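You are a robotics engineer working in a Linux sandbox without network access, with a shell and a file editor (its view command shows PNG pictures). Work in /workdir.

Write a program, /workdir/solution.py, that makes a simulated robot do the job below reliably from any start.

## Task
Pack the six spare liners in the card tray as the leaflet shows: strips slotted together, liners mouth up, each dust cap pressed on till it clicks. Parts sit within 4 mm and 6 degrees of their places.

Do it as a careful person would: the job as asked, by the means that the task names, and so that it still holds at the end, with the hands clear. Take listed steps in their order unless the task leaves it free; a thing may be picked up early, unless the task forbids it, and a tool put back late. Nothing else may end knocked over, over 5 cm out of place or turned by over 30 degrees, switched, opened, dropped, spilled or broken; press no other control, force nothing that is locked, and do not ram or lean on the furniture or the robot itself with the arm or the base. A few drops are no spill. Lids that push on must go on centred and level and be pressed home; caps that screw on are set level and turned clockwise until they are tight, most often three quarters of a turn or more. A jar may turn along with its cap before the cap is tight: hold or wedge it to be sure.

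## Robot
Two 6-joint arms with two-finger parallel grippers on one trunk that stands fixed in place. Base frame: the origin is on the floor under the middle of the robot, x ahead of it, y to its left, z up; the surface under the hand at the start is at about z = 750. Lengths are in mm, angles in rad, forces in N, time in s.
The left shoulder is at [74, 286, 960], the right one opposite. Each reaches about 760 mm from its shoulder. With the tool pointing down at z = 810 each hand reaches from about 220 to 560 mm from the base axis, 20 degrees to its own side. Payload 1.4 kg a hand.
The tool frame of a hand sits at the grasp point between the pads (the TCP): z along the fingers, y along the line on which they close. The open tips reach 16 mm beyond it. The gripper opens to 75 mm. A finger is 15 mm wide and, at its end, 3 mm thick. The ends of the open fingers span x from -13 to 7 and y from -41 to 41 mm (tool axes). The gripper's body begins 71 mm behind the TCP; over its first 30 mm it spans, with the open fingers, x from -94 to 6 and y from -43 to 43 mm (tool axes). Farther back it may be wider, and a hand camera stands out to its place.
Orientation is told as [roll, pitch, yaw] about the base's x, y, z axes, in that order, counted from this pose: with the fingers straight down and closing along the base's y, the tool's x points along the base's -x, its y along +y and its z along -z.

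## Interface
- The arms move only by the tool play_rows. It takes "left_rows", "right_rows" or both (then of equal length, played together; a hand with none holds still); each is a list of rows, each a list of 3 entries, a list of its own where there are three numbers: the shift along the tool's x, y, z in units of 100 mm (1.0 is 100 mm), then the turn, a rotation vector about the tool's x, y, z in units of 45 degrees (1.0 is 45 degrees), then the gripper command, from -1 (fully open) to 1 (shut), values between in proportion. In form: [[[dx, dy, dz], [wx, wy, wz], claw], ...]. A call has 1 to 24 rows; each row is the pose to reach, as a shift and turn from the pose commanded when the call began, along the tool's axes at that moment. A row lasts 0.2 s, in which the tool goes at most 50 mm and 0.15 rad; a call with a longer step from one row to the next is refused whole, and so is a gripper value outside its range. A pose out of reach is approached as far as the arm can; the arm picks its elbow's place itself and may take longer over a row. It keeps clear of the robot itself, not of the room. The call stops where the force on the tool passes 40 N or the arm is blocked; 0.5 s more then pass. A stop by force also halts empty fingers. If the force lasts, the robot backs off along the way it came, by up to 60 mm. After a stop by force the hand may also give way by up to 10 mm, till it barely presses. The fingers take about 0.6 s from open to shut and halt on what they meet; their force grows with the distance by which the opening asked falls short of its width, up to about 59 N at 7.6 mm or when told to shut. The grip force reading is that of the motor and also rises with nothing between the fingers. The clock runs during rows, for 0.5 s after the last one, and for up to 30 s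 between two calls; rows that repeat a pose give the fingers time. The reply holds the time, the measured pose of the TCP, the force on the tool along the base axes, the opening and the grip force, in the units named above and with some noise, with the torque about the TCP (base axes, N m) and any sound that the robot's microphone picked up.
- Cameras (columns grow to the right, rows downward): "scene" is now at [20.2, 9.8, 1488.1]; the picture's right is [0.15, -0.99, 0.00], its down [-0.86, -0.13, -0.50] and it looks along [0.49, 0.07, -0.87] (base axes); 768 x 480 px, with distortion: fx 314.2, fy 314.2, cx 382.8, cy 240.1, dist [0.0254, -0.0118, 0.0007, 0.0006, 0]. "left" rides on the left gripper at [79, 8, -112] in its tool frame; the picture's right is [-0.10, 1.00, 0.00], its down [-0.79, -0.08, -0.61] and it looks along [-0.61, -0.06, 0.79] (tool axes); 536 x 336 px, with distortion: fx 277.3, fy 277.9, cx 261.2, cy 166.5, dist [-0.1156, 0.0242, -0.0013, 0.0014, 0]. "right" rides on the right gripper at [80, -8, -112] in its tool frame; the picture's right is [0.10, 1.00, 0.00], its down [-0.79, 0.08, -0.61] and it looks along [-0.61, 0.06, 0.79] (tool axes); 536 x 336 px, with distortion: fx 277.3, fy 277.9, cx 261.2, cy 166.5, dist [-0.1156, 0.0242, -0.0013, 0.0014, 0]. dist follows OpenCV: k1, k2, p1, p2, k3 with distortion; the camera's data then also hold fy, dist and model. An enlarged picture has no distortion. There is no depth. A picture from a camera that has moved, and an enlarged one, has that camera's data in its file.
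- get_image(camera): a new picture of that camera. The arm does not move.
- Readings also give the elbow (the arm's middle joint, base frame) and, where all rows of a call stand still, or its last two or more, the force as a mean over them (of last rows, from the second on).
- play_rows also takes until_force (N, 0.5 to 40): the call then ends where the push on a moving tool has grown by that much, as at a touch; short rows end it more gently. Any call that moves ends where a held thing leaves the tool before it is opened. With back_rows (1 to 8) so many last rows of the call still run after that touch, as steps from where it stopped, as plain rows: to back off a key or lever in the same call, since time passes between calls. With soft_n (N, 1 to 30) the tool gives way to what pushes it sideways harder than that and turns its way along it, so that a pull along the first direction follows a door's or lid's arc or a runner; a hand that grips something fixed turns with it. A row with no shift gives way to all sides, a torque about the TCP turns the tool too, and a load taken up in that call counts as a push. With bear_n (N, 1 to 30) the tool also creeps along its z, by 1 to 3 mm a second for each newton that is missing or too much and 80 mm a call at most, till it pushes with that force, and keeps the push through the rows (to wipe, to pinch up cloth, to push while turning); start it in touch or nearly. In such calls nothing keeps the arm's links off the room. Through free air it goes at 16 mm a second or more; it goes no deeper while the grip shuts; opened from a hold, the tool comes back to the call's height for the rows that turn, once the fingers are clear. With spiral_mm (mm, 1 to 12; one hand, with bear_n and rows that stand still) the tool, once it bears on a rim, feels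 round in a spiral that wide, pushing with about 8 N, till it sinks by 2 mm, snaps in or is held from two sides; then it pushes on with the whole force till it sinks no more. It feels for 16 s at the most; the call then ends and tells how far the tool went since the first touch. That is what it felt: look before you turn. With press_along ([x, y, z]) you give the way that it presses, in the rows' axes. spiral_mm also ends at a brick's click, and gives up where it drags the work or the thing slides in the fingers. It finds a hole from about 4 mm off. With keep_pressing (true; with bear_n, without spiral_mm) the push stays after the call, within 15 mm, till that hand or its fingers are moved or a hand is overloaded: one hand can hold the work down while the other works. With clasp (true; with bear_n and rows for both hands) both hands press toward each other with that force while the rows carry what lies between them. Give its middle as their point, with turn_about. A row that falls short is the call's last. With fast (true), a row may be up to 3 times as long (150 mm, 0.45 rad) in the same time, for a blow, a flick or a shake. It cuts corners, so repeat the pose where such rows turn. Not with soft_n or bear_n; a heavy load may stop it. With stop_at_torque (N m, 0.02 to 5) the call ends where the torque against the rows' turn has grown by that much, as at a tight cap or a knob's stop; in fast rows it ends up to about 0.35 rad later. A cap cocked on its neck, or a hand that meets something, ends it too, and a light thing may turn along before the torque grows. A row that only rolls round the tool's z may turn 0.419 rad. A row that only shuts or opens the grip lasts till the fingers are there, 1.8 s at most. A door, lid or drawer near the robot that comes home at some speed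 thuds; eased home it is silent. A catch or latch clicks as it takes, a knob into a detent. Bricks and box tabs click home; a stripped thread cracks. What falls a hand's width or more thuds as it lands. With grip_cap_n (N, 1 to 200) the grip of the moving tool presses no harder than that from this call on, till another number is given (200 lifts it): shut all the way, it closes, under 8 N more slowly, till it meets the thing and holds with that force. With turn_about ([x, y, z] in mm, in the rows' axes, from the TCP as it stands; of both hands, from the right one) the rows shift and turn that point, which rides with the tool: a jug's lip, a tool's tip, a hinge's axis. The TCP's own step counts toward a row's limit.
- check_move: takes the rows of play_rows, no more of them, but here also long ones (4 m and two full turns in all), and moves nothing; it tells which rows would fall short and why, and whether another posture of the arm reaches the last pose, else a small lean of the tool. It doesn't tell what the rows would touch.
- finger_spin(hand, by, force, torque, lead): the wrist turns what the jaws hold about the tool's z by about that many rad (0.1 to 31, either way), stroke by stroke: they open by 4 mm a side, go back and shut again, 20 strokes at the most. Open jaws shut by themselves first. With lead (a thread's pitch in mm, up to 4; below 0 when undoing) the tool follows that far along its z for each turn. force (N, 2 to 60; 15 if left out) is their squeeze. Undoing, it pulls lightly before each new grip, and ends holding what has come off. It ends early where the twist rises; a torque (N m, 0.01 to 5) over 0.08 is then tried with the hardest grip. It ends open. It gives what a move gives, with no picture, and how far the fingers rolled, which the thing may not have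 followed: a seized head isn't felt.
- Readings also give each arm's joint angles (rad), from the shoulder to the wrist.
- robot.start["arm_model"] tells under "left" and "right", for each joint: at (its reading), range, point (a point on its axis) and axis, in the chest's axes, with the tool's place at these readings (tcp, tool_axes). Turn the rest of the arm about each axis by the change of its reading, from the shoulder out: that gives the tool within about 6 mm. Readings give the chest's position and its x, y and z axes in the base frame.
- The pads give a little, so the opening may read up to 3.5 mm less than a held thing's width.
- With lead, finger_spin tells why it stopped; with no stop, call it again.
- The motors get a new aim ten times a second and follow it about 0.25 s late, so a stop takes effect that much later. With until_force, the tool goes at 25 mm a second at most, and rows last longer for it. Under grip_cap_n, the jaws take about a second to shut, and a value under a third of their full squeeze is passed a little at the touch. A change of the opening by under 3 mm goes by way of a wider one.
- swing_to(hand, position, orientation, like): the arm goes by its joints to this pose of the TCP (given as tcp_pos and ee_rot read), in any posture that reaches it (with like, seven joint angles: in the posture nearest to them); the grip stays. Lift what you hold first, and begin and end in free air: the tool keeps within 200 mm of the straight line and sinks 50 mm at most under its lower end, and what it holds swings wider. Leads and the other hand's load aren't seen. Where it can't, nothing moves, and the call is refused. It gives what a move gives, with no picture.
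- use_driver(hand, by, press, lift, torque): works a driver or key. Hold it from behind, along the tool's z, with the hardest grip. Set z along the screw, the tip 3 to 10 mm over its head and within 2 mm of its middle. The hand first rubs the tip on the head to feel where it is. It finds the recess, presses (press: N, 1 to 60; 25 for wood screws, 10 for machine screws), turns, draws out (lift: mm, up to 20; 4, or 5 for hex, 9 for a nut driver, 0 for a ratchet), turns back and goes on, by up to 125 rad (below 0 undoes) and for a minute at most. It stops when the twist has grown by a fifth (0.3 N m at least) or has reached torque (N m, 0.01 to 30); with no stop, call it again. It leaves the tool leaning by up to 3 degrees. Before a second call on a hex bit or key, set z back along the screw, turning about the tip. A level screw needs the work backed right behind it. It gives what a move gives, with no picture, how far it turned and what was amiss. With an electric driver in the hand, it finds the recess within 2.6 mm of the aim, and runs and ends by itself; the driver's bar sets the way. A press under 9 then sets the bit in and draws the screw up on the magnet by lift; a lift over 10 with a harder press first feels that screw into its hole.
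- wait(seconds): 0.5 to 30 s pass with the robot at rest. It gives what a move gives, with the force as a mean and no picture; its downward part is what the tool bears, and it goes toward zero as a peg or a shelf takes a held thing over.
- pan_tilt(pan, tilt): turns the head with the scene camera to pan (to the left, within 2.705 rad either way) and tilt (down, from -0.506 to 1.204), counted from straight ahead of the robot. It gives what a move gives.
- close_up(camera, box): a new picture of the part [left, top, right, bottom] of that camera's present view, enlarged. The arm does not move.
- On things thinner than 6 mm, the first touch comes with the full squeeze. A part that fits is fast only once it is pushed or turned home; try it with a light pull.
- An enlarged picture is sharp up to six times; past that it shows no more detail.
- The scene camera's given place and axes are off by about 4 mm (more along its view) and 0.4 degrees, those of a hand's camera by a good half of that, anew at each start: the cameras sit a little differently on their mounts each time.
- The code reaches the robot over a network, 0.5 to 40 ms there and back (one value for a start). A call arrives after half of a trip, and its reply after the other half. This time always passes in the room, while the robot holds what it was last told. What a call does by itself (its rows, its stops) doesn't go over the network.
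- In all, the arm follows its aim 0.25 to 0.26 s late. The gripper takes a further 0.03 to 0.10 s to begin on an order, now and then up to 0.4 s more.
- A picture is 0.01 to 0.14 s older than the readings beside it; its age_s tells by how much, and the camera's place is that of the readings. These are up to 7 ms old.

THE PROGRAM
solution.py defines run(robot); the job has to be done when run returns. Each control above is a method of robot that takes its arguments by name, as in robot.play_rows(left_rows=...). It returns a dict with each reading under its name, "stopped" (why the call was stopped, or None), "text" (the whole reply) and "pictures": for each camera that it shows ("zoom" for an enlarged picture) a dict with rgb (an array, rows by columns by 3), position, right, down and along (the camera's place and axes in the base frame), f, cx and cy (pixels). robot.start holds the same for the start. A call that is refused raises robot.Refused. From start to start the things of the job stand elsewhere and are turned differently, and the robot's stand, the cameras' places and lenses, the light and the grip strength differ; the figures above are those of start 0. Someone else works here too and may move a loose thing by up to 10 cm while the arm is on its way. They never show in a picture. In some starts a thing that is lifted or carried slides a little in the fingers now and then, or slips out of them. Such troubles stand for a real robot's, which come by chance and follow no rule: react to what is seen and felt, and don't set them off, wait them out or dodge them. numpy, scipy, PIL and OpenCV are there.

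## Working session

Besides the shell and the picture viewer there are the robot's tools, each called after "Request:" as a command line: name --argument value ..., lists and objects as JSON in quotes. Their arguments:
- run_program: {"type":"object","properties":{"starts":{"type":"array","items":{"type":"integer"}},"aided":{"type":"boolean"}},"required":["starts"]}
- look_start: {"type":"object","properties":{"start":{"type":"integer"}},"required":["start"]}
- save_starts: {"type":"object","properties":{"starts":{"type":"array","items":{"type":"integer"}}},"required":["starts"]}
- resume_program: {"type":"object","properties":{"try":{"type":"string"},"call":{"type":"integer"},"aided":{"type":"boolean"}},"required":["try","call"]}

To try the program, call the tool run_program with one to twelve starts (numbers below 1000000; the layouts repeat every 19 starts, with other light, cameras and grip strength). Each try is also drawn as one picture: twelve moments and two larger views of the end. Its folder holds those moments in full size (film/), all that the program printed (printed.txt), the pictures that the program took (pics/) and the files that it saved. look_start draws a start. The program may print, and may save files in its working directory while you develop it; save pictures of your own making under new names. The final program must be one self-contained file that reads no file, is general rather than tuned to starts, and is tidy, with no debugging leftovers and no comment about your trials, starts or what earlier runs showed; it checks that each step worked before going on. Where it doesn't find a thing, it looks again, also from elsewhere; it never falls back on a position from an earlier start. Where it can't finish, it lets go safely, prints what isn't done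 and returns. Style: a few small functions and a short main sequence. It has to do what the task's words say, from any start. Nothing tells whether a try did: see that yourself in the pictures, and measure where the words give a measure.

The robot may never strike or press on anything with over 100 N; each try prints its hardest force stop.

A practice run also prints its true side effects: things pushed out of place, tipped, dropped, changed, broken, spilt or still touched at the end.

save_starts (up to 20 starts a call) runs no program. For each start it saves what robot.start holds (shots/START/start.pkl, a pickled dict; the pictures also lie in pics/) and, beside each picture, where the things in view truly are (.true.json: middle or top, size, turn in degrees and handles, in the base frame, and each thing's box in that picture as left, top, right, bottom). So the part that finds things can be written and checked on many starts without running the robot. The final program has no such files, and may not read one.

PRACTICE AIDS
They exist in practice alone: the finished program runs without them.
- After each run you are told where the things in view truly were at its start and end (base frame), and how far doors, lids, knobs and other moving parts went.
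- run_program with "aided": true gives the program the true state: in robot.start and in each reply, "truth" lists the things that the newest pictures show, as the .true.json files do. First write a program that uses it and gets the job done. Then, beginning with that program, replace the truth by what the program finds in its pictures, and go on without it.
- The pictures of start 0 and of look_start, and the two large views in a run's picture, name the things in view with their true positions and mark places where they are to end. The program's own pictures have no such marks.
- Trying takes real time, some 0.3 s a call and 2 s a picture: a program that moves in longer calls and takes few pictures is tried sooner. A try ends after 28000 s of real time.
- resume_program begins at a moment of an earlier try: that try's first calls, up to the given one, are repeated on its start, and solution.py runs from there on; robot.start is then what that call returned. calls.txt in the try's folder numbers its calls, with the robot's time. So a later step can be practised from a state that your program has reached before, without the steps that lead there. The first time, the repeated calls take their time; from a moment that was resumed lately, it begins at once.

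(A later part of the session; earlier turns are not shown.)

```bash
cd /workdir && wc -l src/*.py && cat src/a_geometry.py src/b_things.py
```

```text
  131 src/a_geometry.py
  202 src/b_things.py
  215 src/c_vision.py
  174 src/d_survey.py
  212 src/e_arm.py
  204 src/f_plan.py
  322 src/g_cell.py
  161 src/h_handling.py
   99 src/i_strips.py
  129 src/j_main.py
 1849 total
"""Packs six glass liners in the card tray: strips first, then the liners, then the dust caps.

Lengths are in mm and angles in rad. A pose is a 4 x 4 matrix in the base frame; most functions
take whole arrays of poses. Every part's frame lies at the middle of its underside, z up.
"""
import collections
import copy
import itertools

import cv2
import numpy as np
from scipy.spatial.transform import Rotation

DEG = np.pi / 180
X, Y, Z = np.eye(3)
BENCH = 750.0


class Trouble(Exception):
    """A step did not work out; the message says what was seen or felt."""


# ---------------------------------------------------------------- poses

def shift(*offset):
    """The pose shifted by a vector, or by x, y and z."""
    offset = np.asarray(offset[0] if len(offset) == 1 else np.stack(np.broadcast_arrays(*offset), -1), float)
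    out = np.tile(np.eye(4), offset.shape[:-1] + (1, 1))
    out[..., :3, 3] = offset
    return out


def turn(axis, angle=1.0):
    """The pose turned by the rotation vector axis * angle."""
    vector = np.asarray(axis, float) * np.asarray(angle, float)[..., None]
    out = shift(vector * 0)
    out[..., :3, :3] = Rotation.from_rotvec(vector.reshape(-1, 3)).as_matrix().reshape(vector.shape + (3,))
    return out


def nudge(step):
    """The pose of six numbers: a shift and a rotation vector."""
    step = np.asarray(step, float)
    return shift(step[..., :3]) @ turn(step[..., 3:])


def as_step(pose):
    vector = Rotation.from_matrix(pose[..., :3, :3].reshape(-1, 3, 3)).as_rotvec()
    return np.concatenate([origin(pose), vector.reshape(origin(pose).shape)], -1)


def between(start, end, share):
    """The poses on the straight way from one pose to another."""
    return start @ nudge(as_step(inverse(start) @ end) * np.asarray(share)[..., None])


def inverse(pose):
    return np.linalg.inv(pose)


def origin(pose):
    return pose[..., :3, 3]


def carry(pose, points):
    """Points given in the pose's frame, in the frame around it."""
    moved = np.asarray(points, float) @ np.swapaxes(pose[..., :3, :3], -1, -2)
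    return moved + (origin(pose) if np.ndim(points) == 1 or pose.ndim == 2 else origin(pose)[..., None, :])


def length(vectors):
    return np.linalg.norm(vectors, axis=-1)


def unit(vectors):
    return vectors / (length(vectors)[..., None] + 1e-12)


def heading(vector):
    return np.arctan2(vector[..., 1], vector[..., 0])


def tilt(pose):
    return np.arccos(np.clip(pose[..., 2, 2], -1, 1))


def levelled(pose, height):
    """The pose standing level at a height, with the same place and heading."""
    return shift(pose[0, 3], pose[1, 3], height) @ turn(Z, heading(pose[:3, 0]))


def grid(*ranges):
    """One flat array for each range, together holding all their combinations."""
    return [a.ravel() for a in np.meshgrid(*ranges, indexing="ij")]


# ---------------------------------------------------------------- kinematics

# Joints are counted from the pose with the upper arm upright and the hand straight ahead, alike for both arms.
JOINT_AXES = np.array([Z, Y, Y, Y, Z, X])
LINKS = np.array([[0, 0, 0], [20, 0, 0], [0, 0, 264], [245, 0, 60], [74, 0, 0], [0, 0, 0.0]])
WRIST_TO_TOOL = shift(166.3, 0, -44) @ turn(Y, 90 * DEG)
JOINT_LOW = np.array([-2.5, -1.53, -1.2, -1.53, -1.3, -2.05])
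JOINT_HIGH = np.array([2.5, 2.05, 1.48, 1.53, 1.3, 2.05])
DOWN = turn(Y, np.pi)


def joint_frames(base, joints):
    """The frames of the six joints, followed by that of the tool."""
    frames = [shift(base)]
    for i in range(6):
        frames.append(frames[-1] @ shift(LINKS[i]) @ turn(JOINT_AXES[i], joints[..., i]))
    return frames[1:] + [frames[-1] @ WRIST_TO_TOOL]


def solve_joints(base, tool):
    """The elbow-up joint angles of tool poses; NaN where the arm is too short."""
    hand = tool @ inverse(WRIST_TO_TOOL)
    pan = heading(origin(hand) - base)
    hand = turn(Z, -pan) @ shift(-base) @ hand
    pitch = np.arctan2(-hand[..., 2, 0], hand[..., 0, 0])
    swing = np.arcsin(np.clip(hand[..., 1, 0], -1, 1))
    roll = np.arctan2(-hand[..., 1, 2], hand[..., 1, 1])
    out = hand[..., 0, 3] - LINKS[1, 0] - LINKS[4, 0] * np.cos(pitch)
    up = hand[..., 2, 3] + LINKS[4, 0] * np.sin(pitch)
    upper, fore = length(LINKS[2:4])
    with np.errstate(invalid="ignore"):
        bend = np.arccos((out ** 2 + up ** 2 - upper ** 2 - fore ** 2) / (2 * upper * fore))
    shoulder = np.arctan2(out, up) - np.arctan2(fore * np.sin(bend), upper + fore * np.cos(bend))
    elbow = bend - np.arctan2(LINKS[3, 0], LINKS[3, 2])
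    return np.stack([pan, shoulder, elbow, pitch - shoulder - elbow, swing, roll], -1)


# ---------------------------------------------------------------- the things and their shapes

LINER_HEIGHT, LINER_WEIGHT = 125.0, 2.3
CAP_HEIGHT, CAP_RADIUS, CAP_DEPTH = 15.0, 19.8, 8.5
STRIP_HEIGHT, TRAY_HEIGHT, CARD, CELL = 66.0, 54.0, 3.0, 65.0
PLATE, RING_PITCH = 6.0, 82.0
STRIP_LENGTH = {"long strip": 200.0, "short strip": 135.0}

# Round things as (height, radius) pairs, the others as boxes of (low corner, high corner).
PROFILES = {
    "liner": np.array([(0, 15), (0.6, 18), (2, 21), (3.7, 23.4), (6, 25.5), (9.5, 27.4), (15, 28.5), (78, 28.5),
                       (84, 27.9), (90, 26.5), (98, 23.5), (108, 19), (116, 16), (120, 15.7), (125, 16.5)]),
    "cap": np.array([(0, 20), (15, 19.3)]),
}
BOXES = {
    "tray": [((-104, -71.5, 0), (-96, 71.5, 54)), ((96, -71.5, 0), (104, 71.5, 54)),
             ((-104, -71.5, 0), (104, -63.5, 54)), ((-104, 63.5, 0), (104, 71.5, 54))],
    "long strip": [((-100, -1.5, 0), (100, 1.5, 66))],
    "short strip": [((-67.5, -1.5, 0), (67.5, 1.5, 66))],
    "holder": [((-62, -79, 0), (62, 79, 6)), ((-45, -53, 0), (45, 53, 24))],
    "rack": [((-128, -85, 0), (128, 85, 6)), ((-116, -75, 0), (116, 75, 32))],
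    "leaflet": [((0, -210, 0), (40, 210, 300))],
    "clutter": [((-600, -300, 0), (600, 0, 260))],
    "trunk": [((-200, -130, 0), (110, 130, 900))],
    "deck": [((-200, -400, 0), (130, 400, 130))],
}


class Thing:
    def __init__(self, kind, pose):
        self.kind, self.pose = kind, pose

    def distance(self, points):
        """How far points are from its surface; below zero inside."""
        local = carry(inverse(self.pose), points)
        if self.kind in PROFILES:
            heights, radii = PROFILES[self.kind].T
            sideways = np.hypot(local[..., 0], local[..., 1]) - np.interp(local[..., 2], heights, radii)
            gaps = [np.stack([sideways, np.abs(local[..., 2] - heights[-1] / 2) - heights[-1] / 2], -1)]
        else:
            gaps = [np.maximum(low - local, local - high) for low, high in np.array(BOXES[self.kind])]
        return np.min([length(np.maximum(gap, 0)) + np.minimum(gap.max(-1), 0) for gap in gaps], 0)

    def spheres(self):
        """Its rough shape as spheres (x, y, z, radius)."""
        if self.kind in STRIP_LENGTH:
            x, z = grid(np.linspace(-0.5, 0.5, 9) * STRIP_LENGTH[self.kind], [2, STRIP_HEIGHT])
            shape = np.c_[x, 0 * x, z, 0 * x + 2]
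        elif self.kind == "tray":
            rim = [(x, y) for x, y in zip(*grid(np.linspace(-100, 100, 13), np.linspace(-67.5, 67.5, 9))) if abs(x) > 99 or abs(y) > 67]
            shape = np.array([(x, y, z, 4) for x, y in rim for z in (5, 30, 50)])
        elif self.kind == "liner":
            shape = np.array([(0, 0, 26, 28.5), (0, 0, 53, 28.5), (0, 0, 80, 28.5), (0, 0, 112, 18)])
        else:
            shape = np.array([(x, y, 7.5, 9) for x, y in ((11, 0), (-11, 0), (0, 11), (0, -11))])
        return np.c_[carry(self.pose, shape[:, :3]), shape[:, 3]]

    def hull(self, margin):
        """Points whose convex hull holds it."""
        if self.kind in PROFILES:
            heights, radii = PROFILES[self.kind].T
            heights = heights + np.interp(heights, heights[[0, -1]], (-margin, margin))
            parts = [circle(radius + margin, height, 0, 16)[:, :3] for height, radius in zip(heights, radii)]
        else:
            parts = [np.stack(grid(*zip(low - margin, high + margin)), -1) for low, high in np.array(BOXES[self.kind])]
        return carry(self.pose, np.vstack(parts))

    def hides(self, eye, points, margin):
        """Which points it covers as seen from the eye, when grown by the margin."""
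        eye, points = carry(inverse(self.pose), eye), carry(inverse(self.pose), points)
        rays = eye - points + 1e-9
        if self.kind in PROFILES:
            heights, radii = PROFILES[self.kind].T
            levels = np.linspace(0, heights[-1], 26)[:, None]
            share = (levels - points[:, 2]) / rays[:, 2]
            off_axis = length(points[:, :2] + share[..., None] * rays[:, :2])
            return ((share > 0) & (share < 1) & (off_axis < np.interp(levels, heights, radii) + margin)).any(0)
        corners = np.array(BOXES[self.kind]) + [[-margin], [margin]]
        share = (corners[:, :, None] - points) / rays
        return (np.maximum(share.min(1).max(-1), 0) < np.minimum(share.max(1).min(-1), 1)).any(0)


# An outline is a row for each sample of an edge: its point, its direction, and the way to
# its brighter side (zero where either side may be the brighter).

def straight(start, end, bright=(0, 0, 0), step=4.0, trim=2.5):
    start, end = np.asarray(start, float), np.asarray(end, float)
    size, along = length(end - start), unit(end - start)
    points = start + np.linspace(trim, size - trim, max(2, int(size / step)))[:, None] * along
    return np.hstack([points, np.tile(np.r_[along, bright], (len(points), 1))])


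def circle(radius, height, bright_outside, count=48, centre=(0, 0, 0)):
    out = carry(turn(Z, np.arange(count) * 2 * np.pi / count), X)
    return np.hstack([out * radius + Z * height + centre, np.cross(Z, out), out * bright_outside])


def moved_outline(pose, edges):
    return np.hstack([carry(pose, edges[:, :3]), edges[:, 3:6] @ pose[:3, :3].T, edges[:, 6:] @ pose[:3, :3].T])


def tray_outline(eye):
    edges, top = [], Z * TRAY_HEIGHT
    for out, along, inner, half, grooves in ((X, Y, 96, 63.5, [0]), (Y, X, 63.5, 96, [-CELL / 2, CELL / 2])):
        for side in (out, -out):
            wall, face = side * inner, side * (inner + 8)
            if eye @ side < inner + 8:
                rim = face - side * 0.3 + Z * (TRAY_HEIGHT - 0.3)
                edges.append(straight(rim - along * (half + 6), rim + along * (half + 6), -side))
            else:
                edges.append(straight(face - along * (half + 6) + Z / 2, face + along * (half + 6) + Z / 2, Z))
            stops = [-half, *grooves, half]
            inside_seen = eye @ side < inner - 10
            for a, b in zip(stops, stops[1:]):
                edges.append(straight(wall + along * a + top, wall + along * b + top, side * inside_seen, trim=4))
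            for at, way in itertools.product(grooves if inside_seen else [], (along, -along)):
                foot = wall + along * at + way * 1.9
                edges.append(straight(foot + Z * 6, foot + top, way))
    return np.vstack(edges)


def strip_outline(kind, eye):
    half, top = STRIP_LENGTH[kind] / 2, Z * STRIP_HEIGHT
    near = Y * np.sign(eye[1]) * CARD / 2
    spans = [(-half, -37), (-28, 28), (37, half)] if kind == "long strip" else [(-half, half)]
    edges = [straight(X * a + face + top, X * b + face + top, -face, 3.0, 4) for a, b in spans for face in (near, -near)]
    for end in (X * half, -X * half):
        for face in (near, -near) if eye @ unit(end) > half else (near,):
            edges.append(straight(end + face, end + face + top, step=3.0, trim=4))
    if abs(eye[1]) > CARD:
        edges.append(straight(near - X * half, near + X * half, step=3.0, trim=4))
    return np.vstack(edges)


HOLDER_SLOTS = [("short strip", shift(0, -45, PLATE)), ("short strip", shift(0, 0, PLATE)),
                ("long strip", shift(0, 45, PLATE))]
RINGS = np.array([(x * RING_PITCH, y * RING_PITCH / 2, 0) for x in (-1, 0, 1) for y in (-1, 1)])


def holder_outline(eye):
    """The three strips as they stand in their holder."""
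    edges = np.vstack([moved_outline(at, strip_outline(kind, eye - origin(at))) for kind, at in HOLDER_SLOTS])
    return edges[~np.any([Thing(kind, at).hides(eye, edges[:, :3], -0.3) for kind, at in HOLDER_SLOTS], 0)]


def rack_outline(eye):
    return np.vstack([circle(radius, 32, 0, 24, centre) for centre in RINGS for radius in (31, 34)])


def leaflet_outline(eye):
    left, right, up = Y * 210, -Y * 210, 130 * Z
    return np.vstack([straight(left, right, up), straight(left, left + up, -Y), straight(right, right + up, Y)])


def arcs(eye, bright_outside, count, *rows):
    """Parts of circles, each given by radius, height and the least and most that it faces the eye."""
    circles = [circle(radius, height, bright_outside, count) for radius, height, _, _ in rows]
    facing = unit(circles[0][:, :2]) @ unit(eye[:2])
    return np.vstack([edges[(facing >= least) & (facing <= most)] for edges, (_, _, least, most) in zip(circles, rows)])


def cap_silhouette(eye):
    return arcs(eye, -1, 72, (CAP_RADIUS, 0, 0.05, 1), (19.3, 14.3, -1, -0.15))


def cap_outline(eye):
    """The foot, the bevelled top and its sunken middle."""
    return arcs(eye, 0, 48, (CAP_RADIUS, 1.6, 0.1, 1), (19.3, 14, -1, 1), (18.3, 15, 0, 1), (14.8, 15, -1, 1), (14.6, 11, -1, -0.3))


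def lip_outline(eye):
    """The outer and the inner silhouette of the rolled lip; the eye may be an array of points."""
    middle = circle(14.75, LINER_HEIGHT - 2, 0, 36)
    out = unit(np.cross(middle[:, 3:6], eye[..., None, :] - middle[:, :3]))
    return np.concatenate([middle + np.concatenate([side * out, 0 * out, 0 * out], -1) for side in (2, -2)], -2)


def flank_outline(eye):
    """The silhouette of a liner's body; the eye may be an array of points."""
    heights = np.tile(np.r_[1, 2.5, 5, 8, 12:116:5], 2)
    radii, above = (np.interp(heights + rise, *PROFILES["liner"].T) for rise in (0, 0.1))
    slopes = (above - radii) * 10
    aside = np.arccos(np.clip((radii + slopes * (eye[..., 2:] - heights)) / length(eye[..., None, :2]), -1, 1))
    angles = heading(eye)[..., None] + aside * np.repeat([1, -1], len(heights) // 2)
    out = np.stack([np.cos(angles), np.sin(angles), 0 * angles], -1)
    points = out * radii[:, None] + Z * heights[:, None]
    return np.concatenate([points, unit(np.cross(out - Z * slopes[:, None], points - eye[..., None, :])), 0 * out], -1)


def liner_outline(eye):
    """The flanks and the lip; of a lip seen from the side, only its crest."""
    lip, above = lip_outline(eye), unit(eye - LINER_HEIGHT * Z)[2]
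    if above < 0.4:
        lip = lip[(lip[:, 2] > LINER_HEIGHT - 2) & (above * (lip[:, :2] @ eye[:2]) < 0)]
    return np.vstack([lip, flank_outline(eye)])


OUTLINES = {"tray": tray_outline, "holder": holder_outline, "rack": rack_outline, "leaflet": leaflet_outline,
            "cap": cap_outline, "liner": liner_outline, "long strip": lambda eye: strip_outline("long strip", eye),
            "short strip": lambda eye: strip_outline("short strip", eye)}
```

```bash
cd /workdir && cat src/c_vision.py src/d_survey.py
```

```text
# ---------------------------------------------------------------- pictures

EDGE_BINS = 16


class View:
    """A picture with the pose and the lens of its camera."""

    def __init__(self, picture, pose):
        self.rgb, self.pose, self.eye = picture["rgb"], pose, origin(pose)
        self.focal = np.array([picture["f"], picture.get("fy", picture["f"])])
        self.centre = np.array([picture["cx"], picture["cy"]])
        self.dist = np.array(picture.get("dist", np.zeros(5)), float)
        self.smooth = cv2.GaussianBlur(self.rgb.astype(np.float32), (0, 0), 1.0)
        self.blind = np.zeros(self.rgb.shape[:2], np.uint8)
        self._edge_maps = None

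    def project(self, points):
        local = (np.asarray(points, float) - self.eye) @ self.pose[:3, :3]
        depth = np.maximum(local[..., 2], 1.0)
        x, y = local[..., 0] / depth, local[..., 1] / depth
        k1, k2, p1, p2, k3 = self.dist
        r = np.minimum(x * x + y * y, 4.0)
        gain = 1 + r * (k1 + r * (k2 + r * k3))
        bent = [x * gain + 2 * p1 * x * y + p2 * (r + 2 * x * x), y * gain + 2 * p2 * x * y + p1 * (r + 2 * y * y)]
        return np.stack(bent, -1) * self.focal + self.centre

    def on_plane(self, pixels, height):
        """Where the rays of pixels meet a level plane."""
        flat = ((np.asarray(pixels, float) - self.centre) / self.focal).reshape(-1, 1, 2)
        flat = cv2.undistortPoints(flat, np.eye(3), self.dist)[:, 0]
        rays = np.c_[flat, np.ones(len(flat))] @ self.pose[:3, :3].T
        return (self.eye + rays * (height - self.eye[2]) / rays[:, 2:]).reshape(np.shape(pixels)[:-1] + (3,))

    def box_around(self, points):
        """The part of the picture to enlarge so that it shows the points; all of it if there are none."""
        size = np.array(self.rgb.shape[1::-1], float)
        pixels = np.array([0 * size, size]) if points is None else np.clip(self.project(points), 0, size)
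        half = size / 2 * np.clip((np.ptp(pixels, axis=0) / size).max(), 0.17, 1)
        middle = np.clip((pixels.min(0) + pixels.max(0)) / 2, half, size - half)
        return np.r_[np.maximum(middle - half, 0), np.minimum(middle + half, size)].tolist()

    def shows(self, points):
        return sample(1 - self.blind, self.project(points)) > 0

    def colour(self, name):
        """The mask of one of the colours that the things have."""
        r, g, b = np.moveaxis(self.smooth + 6, -1, 0)
        tests = {"green": lambda: (g > 1.16 * r) & (g > 0.93 * b),
                 "blue": lambda: (b > 1.5 * r) & (b > 1.2 * g),
                 "yellow": lambda: (g > 2.1 * b) & (r > g) & (r > 50),
                 "brown": lambda: (r > 1.12 * g) & (r > 1.35 * b) & (g < 2.1 * b),
                 "grey": lambda: (np.maximum(r, b) < 1.3 * g) & (g < 1.16 * r) & (g < 1.3 * b)}
        return tests[name]().astype(np.float32)

    def yellowness(self):
        """The same view, showing only how yellow each pixel is."""
        r, g, b = np.moveaxis(cv2.GaussianBlur((self.rgb / np.float32(255)) ** 2.2, (0, 0), 1.0), -1, 0)
        view = copy.copy(self)
        view.smooth, view._edge_maps = np.dstack([700 * np.maximum(np.minimum(r, g) - 2 * b, 0)] * 3), None
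        return view

    def covered(self, things, margin):
        """The mask of the pixels that show these things or the robot."""
        mask = self.blind.copy()
        for thing in things:
            hull = thing.hull(margin)
            if ((hull - self.eye) @ self.pose[:3, 2]).min() > 10:
                cv2.fillConvexPoly(mask, cv2.convexHull(self.project(hull).astype(np.int32)), 1)
        return mask

    def edge_maps(self):
        """For each direction of brightening, every pixel's distance to the nearest such edge."""
        if self._edge_maps is None:
            level = np.log(self.smooth + 30)
            dx, dy = cv2.Sobel(level, -1, 1, 0), cv2.Sobel(level, -1, 0, 1)
            best = (dx * dx + dy * dy).argmax(-1)[..., None]
            gx, gy = (np.take_along_axis(d, best, -1)[..., 0] for d in (dx, dy))
            sign = np.where(gx * dx[..., 0] + gy * dy[..., 0] < 0, -1000, 1000)
            floor = max(70, 2200 * np.median(np.hypot(gx, gy)))
            edge = cv2.Canny((gx * sign).astype(np.int16), (gy * sign).astype(np.int16), floor, 1.8 * floor, L2gradient=True)
            bins = np.arctan2(gy * sign, gx * sign) * EDGE_BINS / (2 * np.pi)
            self._edge_maps = np.empty((EDGE_BINS,) + edge.shape, np.uint8)
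            for i in range(EDGE_BINS):
                other = (edge == 0) | (np.abs((bins - i + EDGE_BINS / 2) % EDGE_BINS - EDGE_BINS / 2) > 1)
                self._edge_maps[i] = np.minimum(cv2.distanceTransform(other.astype(np.uint8), cv2.DIST_L2, 3) * 4, 255)
        return self._edge_maps

    def edge_gaps(self, pixels, normals, signed):
        """The distance from each pixel to an edge that runs the expected way."""
        maps = self.edge_maps()
        u = np.clip(pixels[..., 0] + 0.5, 0, maps.shape[2] - 1).astype(int)
        v = np.clip(pixels[..., 1] + 0.5, 0, maps.shape[1] - 1).astype(int)
        bins = np.round(heading(normals) * EDGE_BINS / (2 * np.pi)).astype(int)
        opposite = bins + np.where(signed, 0, EDGE_BINS // 2)
        return np.minimum(maps[bins % EDGE_BINS, v, u], maps[opposite % EDGE_BINS, v, u]) / 4

    def edge_offsets(self, pixels, normals, signed, reach):
        """How far along each normal the edge truly lies, and whether there is one."""
        steps = np.arange(-reach - 0.5, reach + 0.6, 0.125)
        profile = sample(self.smooth, pixels[:, None] + steps[:, None] * normals[:, None])
        slope, steps = profile[:, 8:] - profile[:, :-8], steps[4:-4]
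        strength = length(slope) * ((slope[..., 0] > 0) | ~signed[:, None]) / (profile.mean((1, 2)) + 30)[:, None]
        strength = cv2.GaussianBlur(strength, (0, 1), 3, borderType=cv2.BORDER_REPLICATE)
        peaks = strength[:, 1:-1] * (strength[:, 1:-1] >= np.maximum(strength[:, 2:], strength[:, :-2]))
        best = (peaks * np.exp(-(steps[1:-1] / reach) ** 2)).argmax(1)
        return steps[1:-1][best], peaks[np.arange(len(best)), best] > 0.02


def sample(image, pixels):
    """The image's values at pixels; zero outside of it."""
    flat = np.clip(pixels, -9, 9999).reshape(-1, 2).astype(np.float32)
    padded = np.resize(flat, (len(flat) // 1000 + 1, 1000, 2))
    values = cv2.remap(image, padded, None, cv2.INTER_LINEAR).reshape((-1,) + image.shape[2:])
    return values[:len(flat)].reshape(np.shape(pixels)[:-1] + image.shape[2:])


# ---------------------------------------------------------------- fitting outlines to pictures

def spread(*sigmas):
    """The covariance of a pose from three sigmas in mm and three in degrees."""
    return np.diag((np.array(sigmas) * [1, 1, 1, DEG, DEG, DEG]) ** 2 + 1e-12)


def transfer(covariance, pose):
    """The covariance of a frame's nudges as nudges of a frame in which the first has this pose."""
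    rotation = pose[:3, :3]
    adjoint = np.block([[rotation, np.cross(origin(pose), rotation.T).T], [0 * rotation, rotation]])
    return adjoint @ covariance @ adjoint.T


def visible_outline(view, thing, others=(), outline=None):
    edges = (outline or OUTLINES[thing.kind])(carry(inverse(thing.pose), view.eye))
    points = carry(thing.pose, edges[:, :3])
    seen = view.shows(points)
    for other in others:
        if other.distance(view.eye) > 2:
            seen &= ~other.hides(view.eye, points, 1.5)
    if thing.kind in ("tray", "holder"):
        seen &= ~thing.hides(view.eye, points, -0.8)
    return edges[seen]


def drawn(view, pose, edges):
    """An outline's pixels, its normals toward the brighter side, and where that side is known."""
    pixels = view.project(carry(pose, edges[..., :3]))
    along, bright = (view.project(carry(pose, edges[..., :3] + 0.2 * edges[..., k:k + 3])) - pixels for k in (3, 6))
    normals = unit(along[..., ::-1] * [1, -1])
    return pixels, normals * np.where((normals * bright).sum(-1) < 0, -1, 1)[..., None], edges[..., 6:].any(-1)


def pixel_slopes(view, pose, points):
    """How the points' pixels move with each of the six nudges of the pose."""
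    pixels = view.project(carry(pose @ nudge(np.vstack([np.zeros(6), np.eye(6) * 1e-4])), points))
    return (pixels[1:] - pixels[0]) * 1e4


def rough_fit(view, pose, edges, covariance):
    """Searches the poses that the covariance allows for the one whose outline lies nearest to edges."""
    random = np.random.default_rng(0)
    root = np.linalg.cholesky(covariance)
    edges = edges[::len(edges) // 130 + 1]
    tries, width = random.normal(size=(3000, 6)), 1.0
    tries[0] = 0
    sway = np.median(length(length(np.tensordot(root.T, pixel_slopes(view, pose, edges[:, :3]), 1)).T))
    _, normals, signed = drawn(view, pose, edges)
    while True:
        limit = np.clip(0.4 * sway * width, 2.5, 12)
        pixels = view.project(carry(pose @ nudge(tries @ root.T), edges[:, :3]))
        cost = np.minimum(view.edge_gaps(pixels, normals, signed) / limit, 1).mean(1) + 0.003 * (tries ** 2).sum(1)
        best = tries[np.argsort(cost)[:30]]
        if sway * width < 1.5:
            return pose @ nudge(root @ best[0])
        width *= 0.6
        fresh = random.multivariate_normal(np.zeros(6), np.cov(best.T) / 2 + np.eye(6) * (0.1 * width) ** 2, 900)
        tries = np.vstack([best, np.repeat(best, 30, 0) + fresh])


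class Fit:
    """A thing's pose from a picture, with its information matrix and the share of its outline that was found."""

    def __init__(self, view, thing, covariance, others=(), outline=None):
        self.pose, self.support, self.count, self.information = thing.pose, 0.0, 0, np.zeros((6, 6))
        edges = visible_outline(view, thing, others, outline)
        if len(edges) >= 12:
            self.pose = rough_fit(view, thing.pose, edges, covariance)
            edges = visible_outline(view, Thing(thing.kind, self.pose), others, outline)
        if len(edges) >= 12:
            for reach in (4, 3, 2.5, 2, 2):
                self.refine(view, edges, thing.pose, np.linalg.inv(covariance), reach)

    def refine(self, view, edges, expected, prior, reach):
        pixels, normals, signed = drawn(view, self.pose, edges)
        offsets, found = view.edge_offsets(pixels, normals, signed, reach)
        slopes = (pixel_slopes(view, self.pose, edges[:, :3]) * normals).sum(-1).T
        drift, step = as_step(inverse(expected) @ self.pose), np.zeros(6)
        for _ in range(4):
            weights = found / (1 + ((offsets - slopes @ step) / (0.25 * reach)) ** 2)
            self.information = slopes.T @ (slopes * weights[:, None])
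            step = np.linalg.solve(self.information + prior, slopes.T @ (weights * offsets) - prior @ drift)
        self.pose = self.pose @ nudge(step)
        self.count = int((found & (np.abs(offsets - slopes @ step) < 1.2)).sum())
        self.support = self.count / len(edges)


def widening_fit(view, thing, covariance, others=(), outline=None):
    """A fit that looks ever farther from the expected pose while much of the outline is missing."""
    fits = []
    for scale in (1, 2.2, 4.5):
        fits.append(Fit(view, thing, scale ** 2 * covariance, others, outline))
        if fits[-1].support > 0.9:
            break
    return fits[np.argmax([fit.support - 0.04 * i for i, fit in enumerate(fits)])]


# ---------------------------------------------------------------- finding things in a wide view

FLAT = spread(8, 8, 3, 0.3, 0.3, 4)
# For each large thing: its colour, the height at which it has it, and the ways it may be turned.
FIXTURES = {"tray": ("brown", 40, turn(Z, np.arange(0, 180, 5) * DEG)),
            "holder": ("brown", 50, turn(Z, np.arange(-120, -59, 5) * DEG)),
            "rack": ("blue", 25, turn(Z, np.arange(60, 121, 5) * DEG)),
            "leaflet": ("grey", 0, turn(Z, np.arange(-30, 31, 3) * DEG) @ turn(Y, 30 * DEG))}


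def camera_pose(picture):
    pose = shift(picture["position"])
    pose[:3, :3] = Rotation.from_matrix(np.array([picture[k] for k in ("right", "down", "along")]).T).as_matrix()
    return pose


def mosaic(tiles):
    """Joins enlarged pictures of one camera into a single picture."""
    focal = min(tile["f"] for tile in tiles)
    spans = [(np.array([[0, 0], tile["rgb"].shape[1::-1]]) - [tile["cx"], tile["cy"]]) * focal / tile["f"] for tile in tiles]
    low, high = np.min(spans, (0, 1)), np.max(spans, (0, 1))
    rgb = np.zeros((int(high[1] - low[1]), int(high[0] - low[0]), 3), np.uint8)
    for tile, span in zip(tiles, spans):
        warp = np.c_[np.eye(2) * focal / tile["f"], span[0] - low]
        cv2.warpAffine(np.ascontiguousarray(tile["rgb"]), warp, rgb.shape[1::-1], rgb, cv2.INTER_CUBIC, cv2.BORDER_TRANSPARENT)
    return {"rgb": rgb, "f": focal, "cx": -low[0], "cy": -low[1]}


def blobs(mask, least):
    """The pixels of each connected patch of a mask, the largest first."""
    count, labels, stats, _ = cv2.connectedComponentsWithStats(mask.astype(np.uint8))
    large = [i for i in np.argsort(-stats[:, cv2.CC_STAT_AREA]) if i and stats[i, cv2.CC_STAT_AREA] >= least]
    return [np.argwhere(labels == i)[:, ::-1] for i in large]


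def opened(mask, size):
    return cv2.morphologyEx(mask, cv2.MORPH_OPEN, cv2.getStructuringElement(cv2.MORPH_ELLIPSE, (size, size)))


def bench_points(height, step):
    """A grid of points over all that the arms can reach."""
    return np.stack(np.meshgrid(np.arange(180, 820, step), np.arange(-620, 740, step), [height], indexing="ij"), -1)[:, :, 0]


def within_reach(points):
    return (points[..., 0] > 180) & (points[..., 1] > -560) & (np.hypot(points[..., 0] - 60, np.abs(points[..., 1]) - 300) < 780)


def find_fixture(view, kind):
    """The best match for a large thing's outline among the places that have its colour."""
    colour, height, stances = FIXTURES[kind]
    points = bench_points(BENCH + height, 7.0)
    share = cv2.blur(sample(view.colour(colour), view.project(points)), (13, 13))
    places = points[share > 0.3 * share.max()] - Z * height
    matches = []
    for stance in stances:
        edges = OUTLINES[kind](carry(inverse(stance), view.eye - places.mean(0)))
        poses = shift(places) @ stance
        cost = np.minimum(view.edge_gaps(*drawn(view, poses, edges[::len(edges) // 60])), 9).mean(1)
        matches += [(cost[i], poses[i]) for i in np.argsort(cost)[:2]]
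    matches.sort(key=lambda match: match[0])
    best = max((Fit(view, Thing(kind, pose), FLAT) for _, pose in matches[:4]), key=lambda fit: fit.count)
    note("fixture", kind, best.support, best.count)
    if best.support < 0.4:
        raise Trouble(f"the {kind} is not in sight")
    best.pose[:3, 3] = view.on_plane(view.project(origin(best.pose)), BENCH)
    return Thing(kind, best.pose)


def find_caps(view, known):
    """The caps on the bench, also those that are partly hidden."""
    mask = view.colour("yellow") * (1 - view.covered([thing for thing in known if thing.kind in ("leaflet", "liner", "cap")], 1))
    yellow, caps = view.yellowness(), []
    for pixels in blobs(opened(mask, 5), 100)[:12]:
        places = view.on_plane(pixels, BENCH + 0.8 * CAP_HEIGHT)
        for _ in range(3):
            places = places[np.all([cap.distance(places) > 7 for cap in caps] + [within_reach(places)], 0)]
            if len(places) < 100:
                break
            outermost = places[length(places - places.mean(0)).argmax()]
            guess = levelled(shift(places[length(places - outermost) < 48].mean(0)), BENCH)
            ray = np.r_[unit(origin(guess) - view.eye), 0, 0, 0]
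            fit = Fit(yellow, Thing("cap", guess), spread(7, 7, 0.5, 0.1, 0.1, 0) + np.outer(ray, ray) * 15 ** 2, known, cap_silhouette)
            if fit.support < 0.7 or fit.count < 16 or any(cap.distance(origin(fit.pose)) < 12 for cap in caps):
                break
            caps.append(Thing("cap", shift(view.on_plane(view.project(origin(fit.pose)), BENCH))))
    return caps


def strangeness(view, known):
    """For each pixel: -1 on the bare bench, 1 where something unknown hides it, 0 where it is not to be seen."""
    green, bench = view.colour("green"), 0 * view.blind
    patches = blobs(opened(green, 9), 400)
    if patches:
        cv2.fillConvexPoly(bench, cv2.convexHull(np.vstack(patches)), 1)
    return ((1 - green) * bench * (1 - view.covered(known, 3)) - green).astype(np.float32)


def liner_match(view, strange, poses):
    """How well liners at these poses explain a view. They are mirrors: only what reflects no bench stands out from it."""
    heights, angles = grid(np.r_[1, 3, 7, 12:125:8], np.arange(20) * np.pi / 10)
    radii, above = (np.interp(heights + rise, *PROFILES["liner"].T) for rise in (0, 0.1))
    out = np.stack([np.cos(angles + heights), np.sin(angles + heights), 0 * angles], -1)
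    points, normals = out * radii[:, None] + Z * heights[:, None], unit(out - Z * 10 * (above - radii)[:, None])
    eyes = carry(inverse(poses), view.eye)
    rays = unit(points - eyes[:, None])
    facing = np.maximum(-(rays * normals).sum(-1), 0)
    upward = ((rays + 2 * facing[..., None] * normals) * poses[:, None, 2, :3]).sum(-1) > 0
    seen = sample(strange, view.project(carry(poses, points)))
    area = (facing * radii / 7 * np.where(upward, np.minimum(seen, 2 * seen), 0.6 * np.maximum(seen, 0))).mean(1)
    pixels, across, signed = drawn(view, poses, np.concatenate([lip_outline(eyes), flank_outline(eyes)], 1))
    gaps = view.edge_gaps(pixels, across, signed) * (length(eyes) / view.focal[0])[:, None]
    found = np.maximum(1 - gaps / 2.5, 0) * sample(1 - view.blind, pixels)
    return area + 0.2 * found[:, :72].mean(1) + 0.8 * found[:, 72:].mean(1)


def find_upright_liners(view, known):
    """The standing liners, found by their lips."""
    tops = bench_points(BENCH + LINER_HEIGHT, 2.0)
    grey = cv2.blur(sample(view.colour("grey") * (1 - view.blind), view.project(tops)), (13, 13))
    places = tops[(grey > 0.35) & within_reach(tops)] - Z * LINER_HEIGHT
    rims = np.vstack([circle(radius, LINER_HEIGHT - 2, 0, 14) for radius in (17, 12.5)])
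    cost = np.minimum(view.edge_gaps(*drawn(view, shift(places), rims)), 5).mean(1)
    places, strange, liners = places[np.argsort(cost)], strangeness(view, known), []
    for _ in range(14):
        if len(places):
            fit = Fit(view, Thing("liner", shift(places[0])), spread(1.5, 1.5, 0.1, 0.1, 0.1, 0), outline=lip_outline)
            if fit.support > 0.6 and liner_match(view, strange, fit.pose[None]) > 0.45:
                liners.append(Thing("liner", levelled(fit.pose, BENCH)))
                note("up", liner_match(view, strange, fit.pose[None])[0])
            places = places[length(places - places[0]) > 54]
    return liners


def resting(x, y, bearing, lean):
    """The pose of a liner that touches the bench, from the place of its middle and the way it leans."""
    heights, radii = PROFILES["liner"].T
    rise = (np.multiply.outer(np.cos(lean), LINER_HEIGHT / 2 - heights) + np.multiply.outer(np.sin(lean), radii)).max(-1)
    return shift(x, y, BENCH + rise) @ turn(Z, bearing) @ turn(Y, lean) @ shift(0, 0, -LINER_HEIGHT / 2)


def fit_fallen_liner(views, known, place):
    """The lying or leaning pose near a place that best explains the views, and how well it does."""
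    random = np.random.default_rng(0)
    strange, spheres = [strangeness(view, known) for view in views], Thing("liner", np.eye(4)).spheres()
    tries = random.uniform([-45, -45, -np.pi, 0.3], [45, 45, np.pi, 2.4], (5000, 4)) + np.r_[place[:2], 0, 0]
    for width in 0.75 ** np.arange(9):
        tries[:, 3] = np.clip(tries[:, 3], 0, np.pi / 2)
        poses = resting(*tries.T)
        room = room_around(carry(poses, spheres[:, :3])[:, :, None], spheres[:, 3:], known)
        scores = np.mean([liner_match(view, odd, poses) for view, odd in zip(views, strange)], 0)
        scores += np.minimum(room.min(1) + 6, 0) / 30 + np.where(tries[:, 3] == np.pi / 2, 0.05, -np.maximum(room[:, 2:].min(1) - 25, 0) / 60)
        best = tries[np.argsort(-scores)[:40]]
        tries = np.vstack([best, np.repeat(best, 20, 0) + random.normal(size=(800, 4)) * [7, 7, 0.2, 0.2] * width])
    return resting(*best[0]), scores.max()


def find_fallen_liners(view, known, count):
    """Up to so many lying or leaning liners, where something unknown hides the bench."""
    liners, grey = [], view.colour("grey")
    for carton in blobs(opened(view.colour("brown"), 9), 6000):
        cv2.fillConvexPoly(grey, cv2.convexHull(carton), 0)
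    for _ in range(count):
        patches = blobs(opened(strangeness(view, known + liners), 15) > 0, 500)
        places = [view.on_plane(pixels.mean(0), BENCH + 40) for pixels in patches if sample(grey, pixels).mean() > 0.3]
        fits = [fit_fallen_liner([view], known + liners, place) for place in [p for p in places if within_reach(p)][:3]]
        pose, score = max(fits, key=lambda fit: fit[1], default=(None, 0))
        note("fallen", *[(f[1],*f[0][:2,3].round()) for f in fits])
        if score < 0.7:
            break
        liners.append(Thing("liner", pose))
    return liners
```

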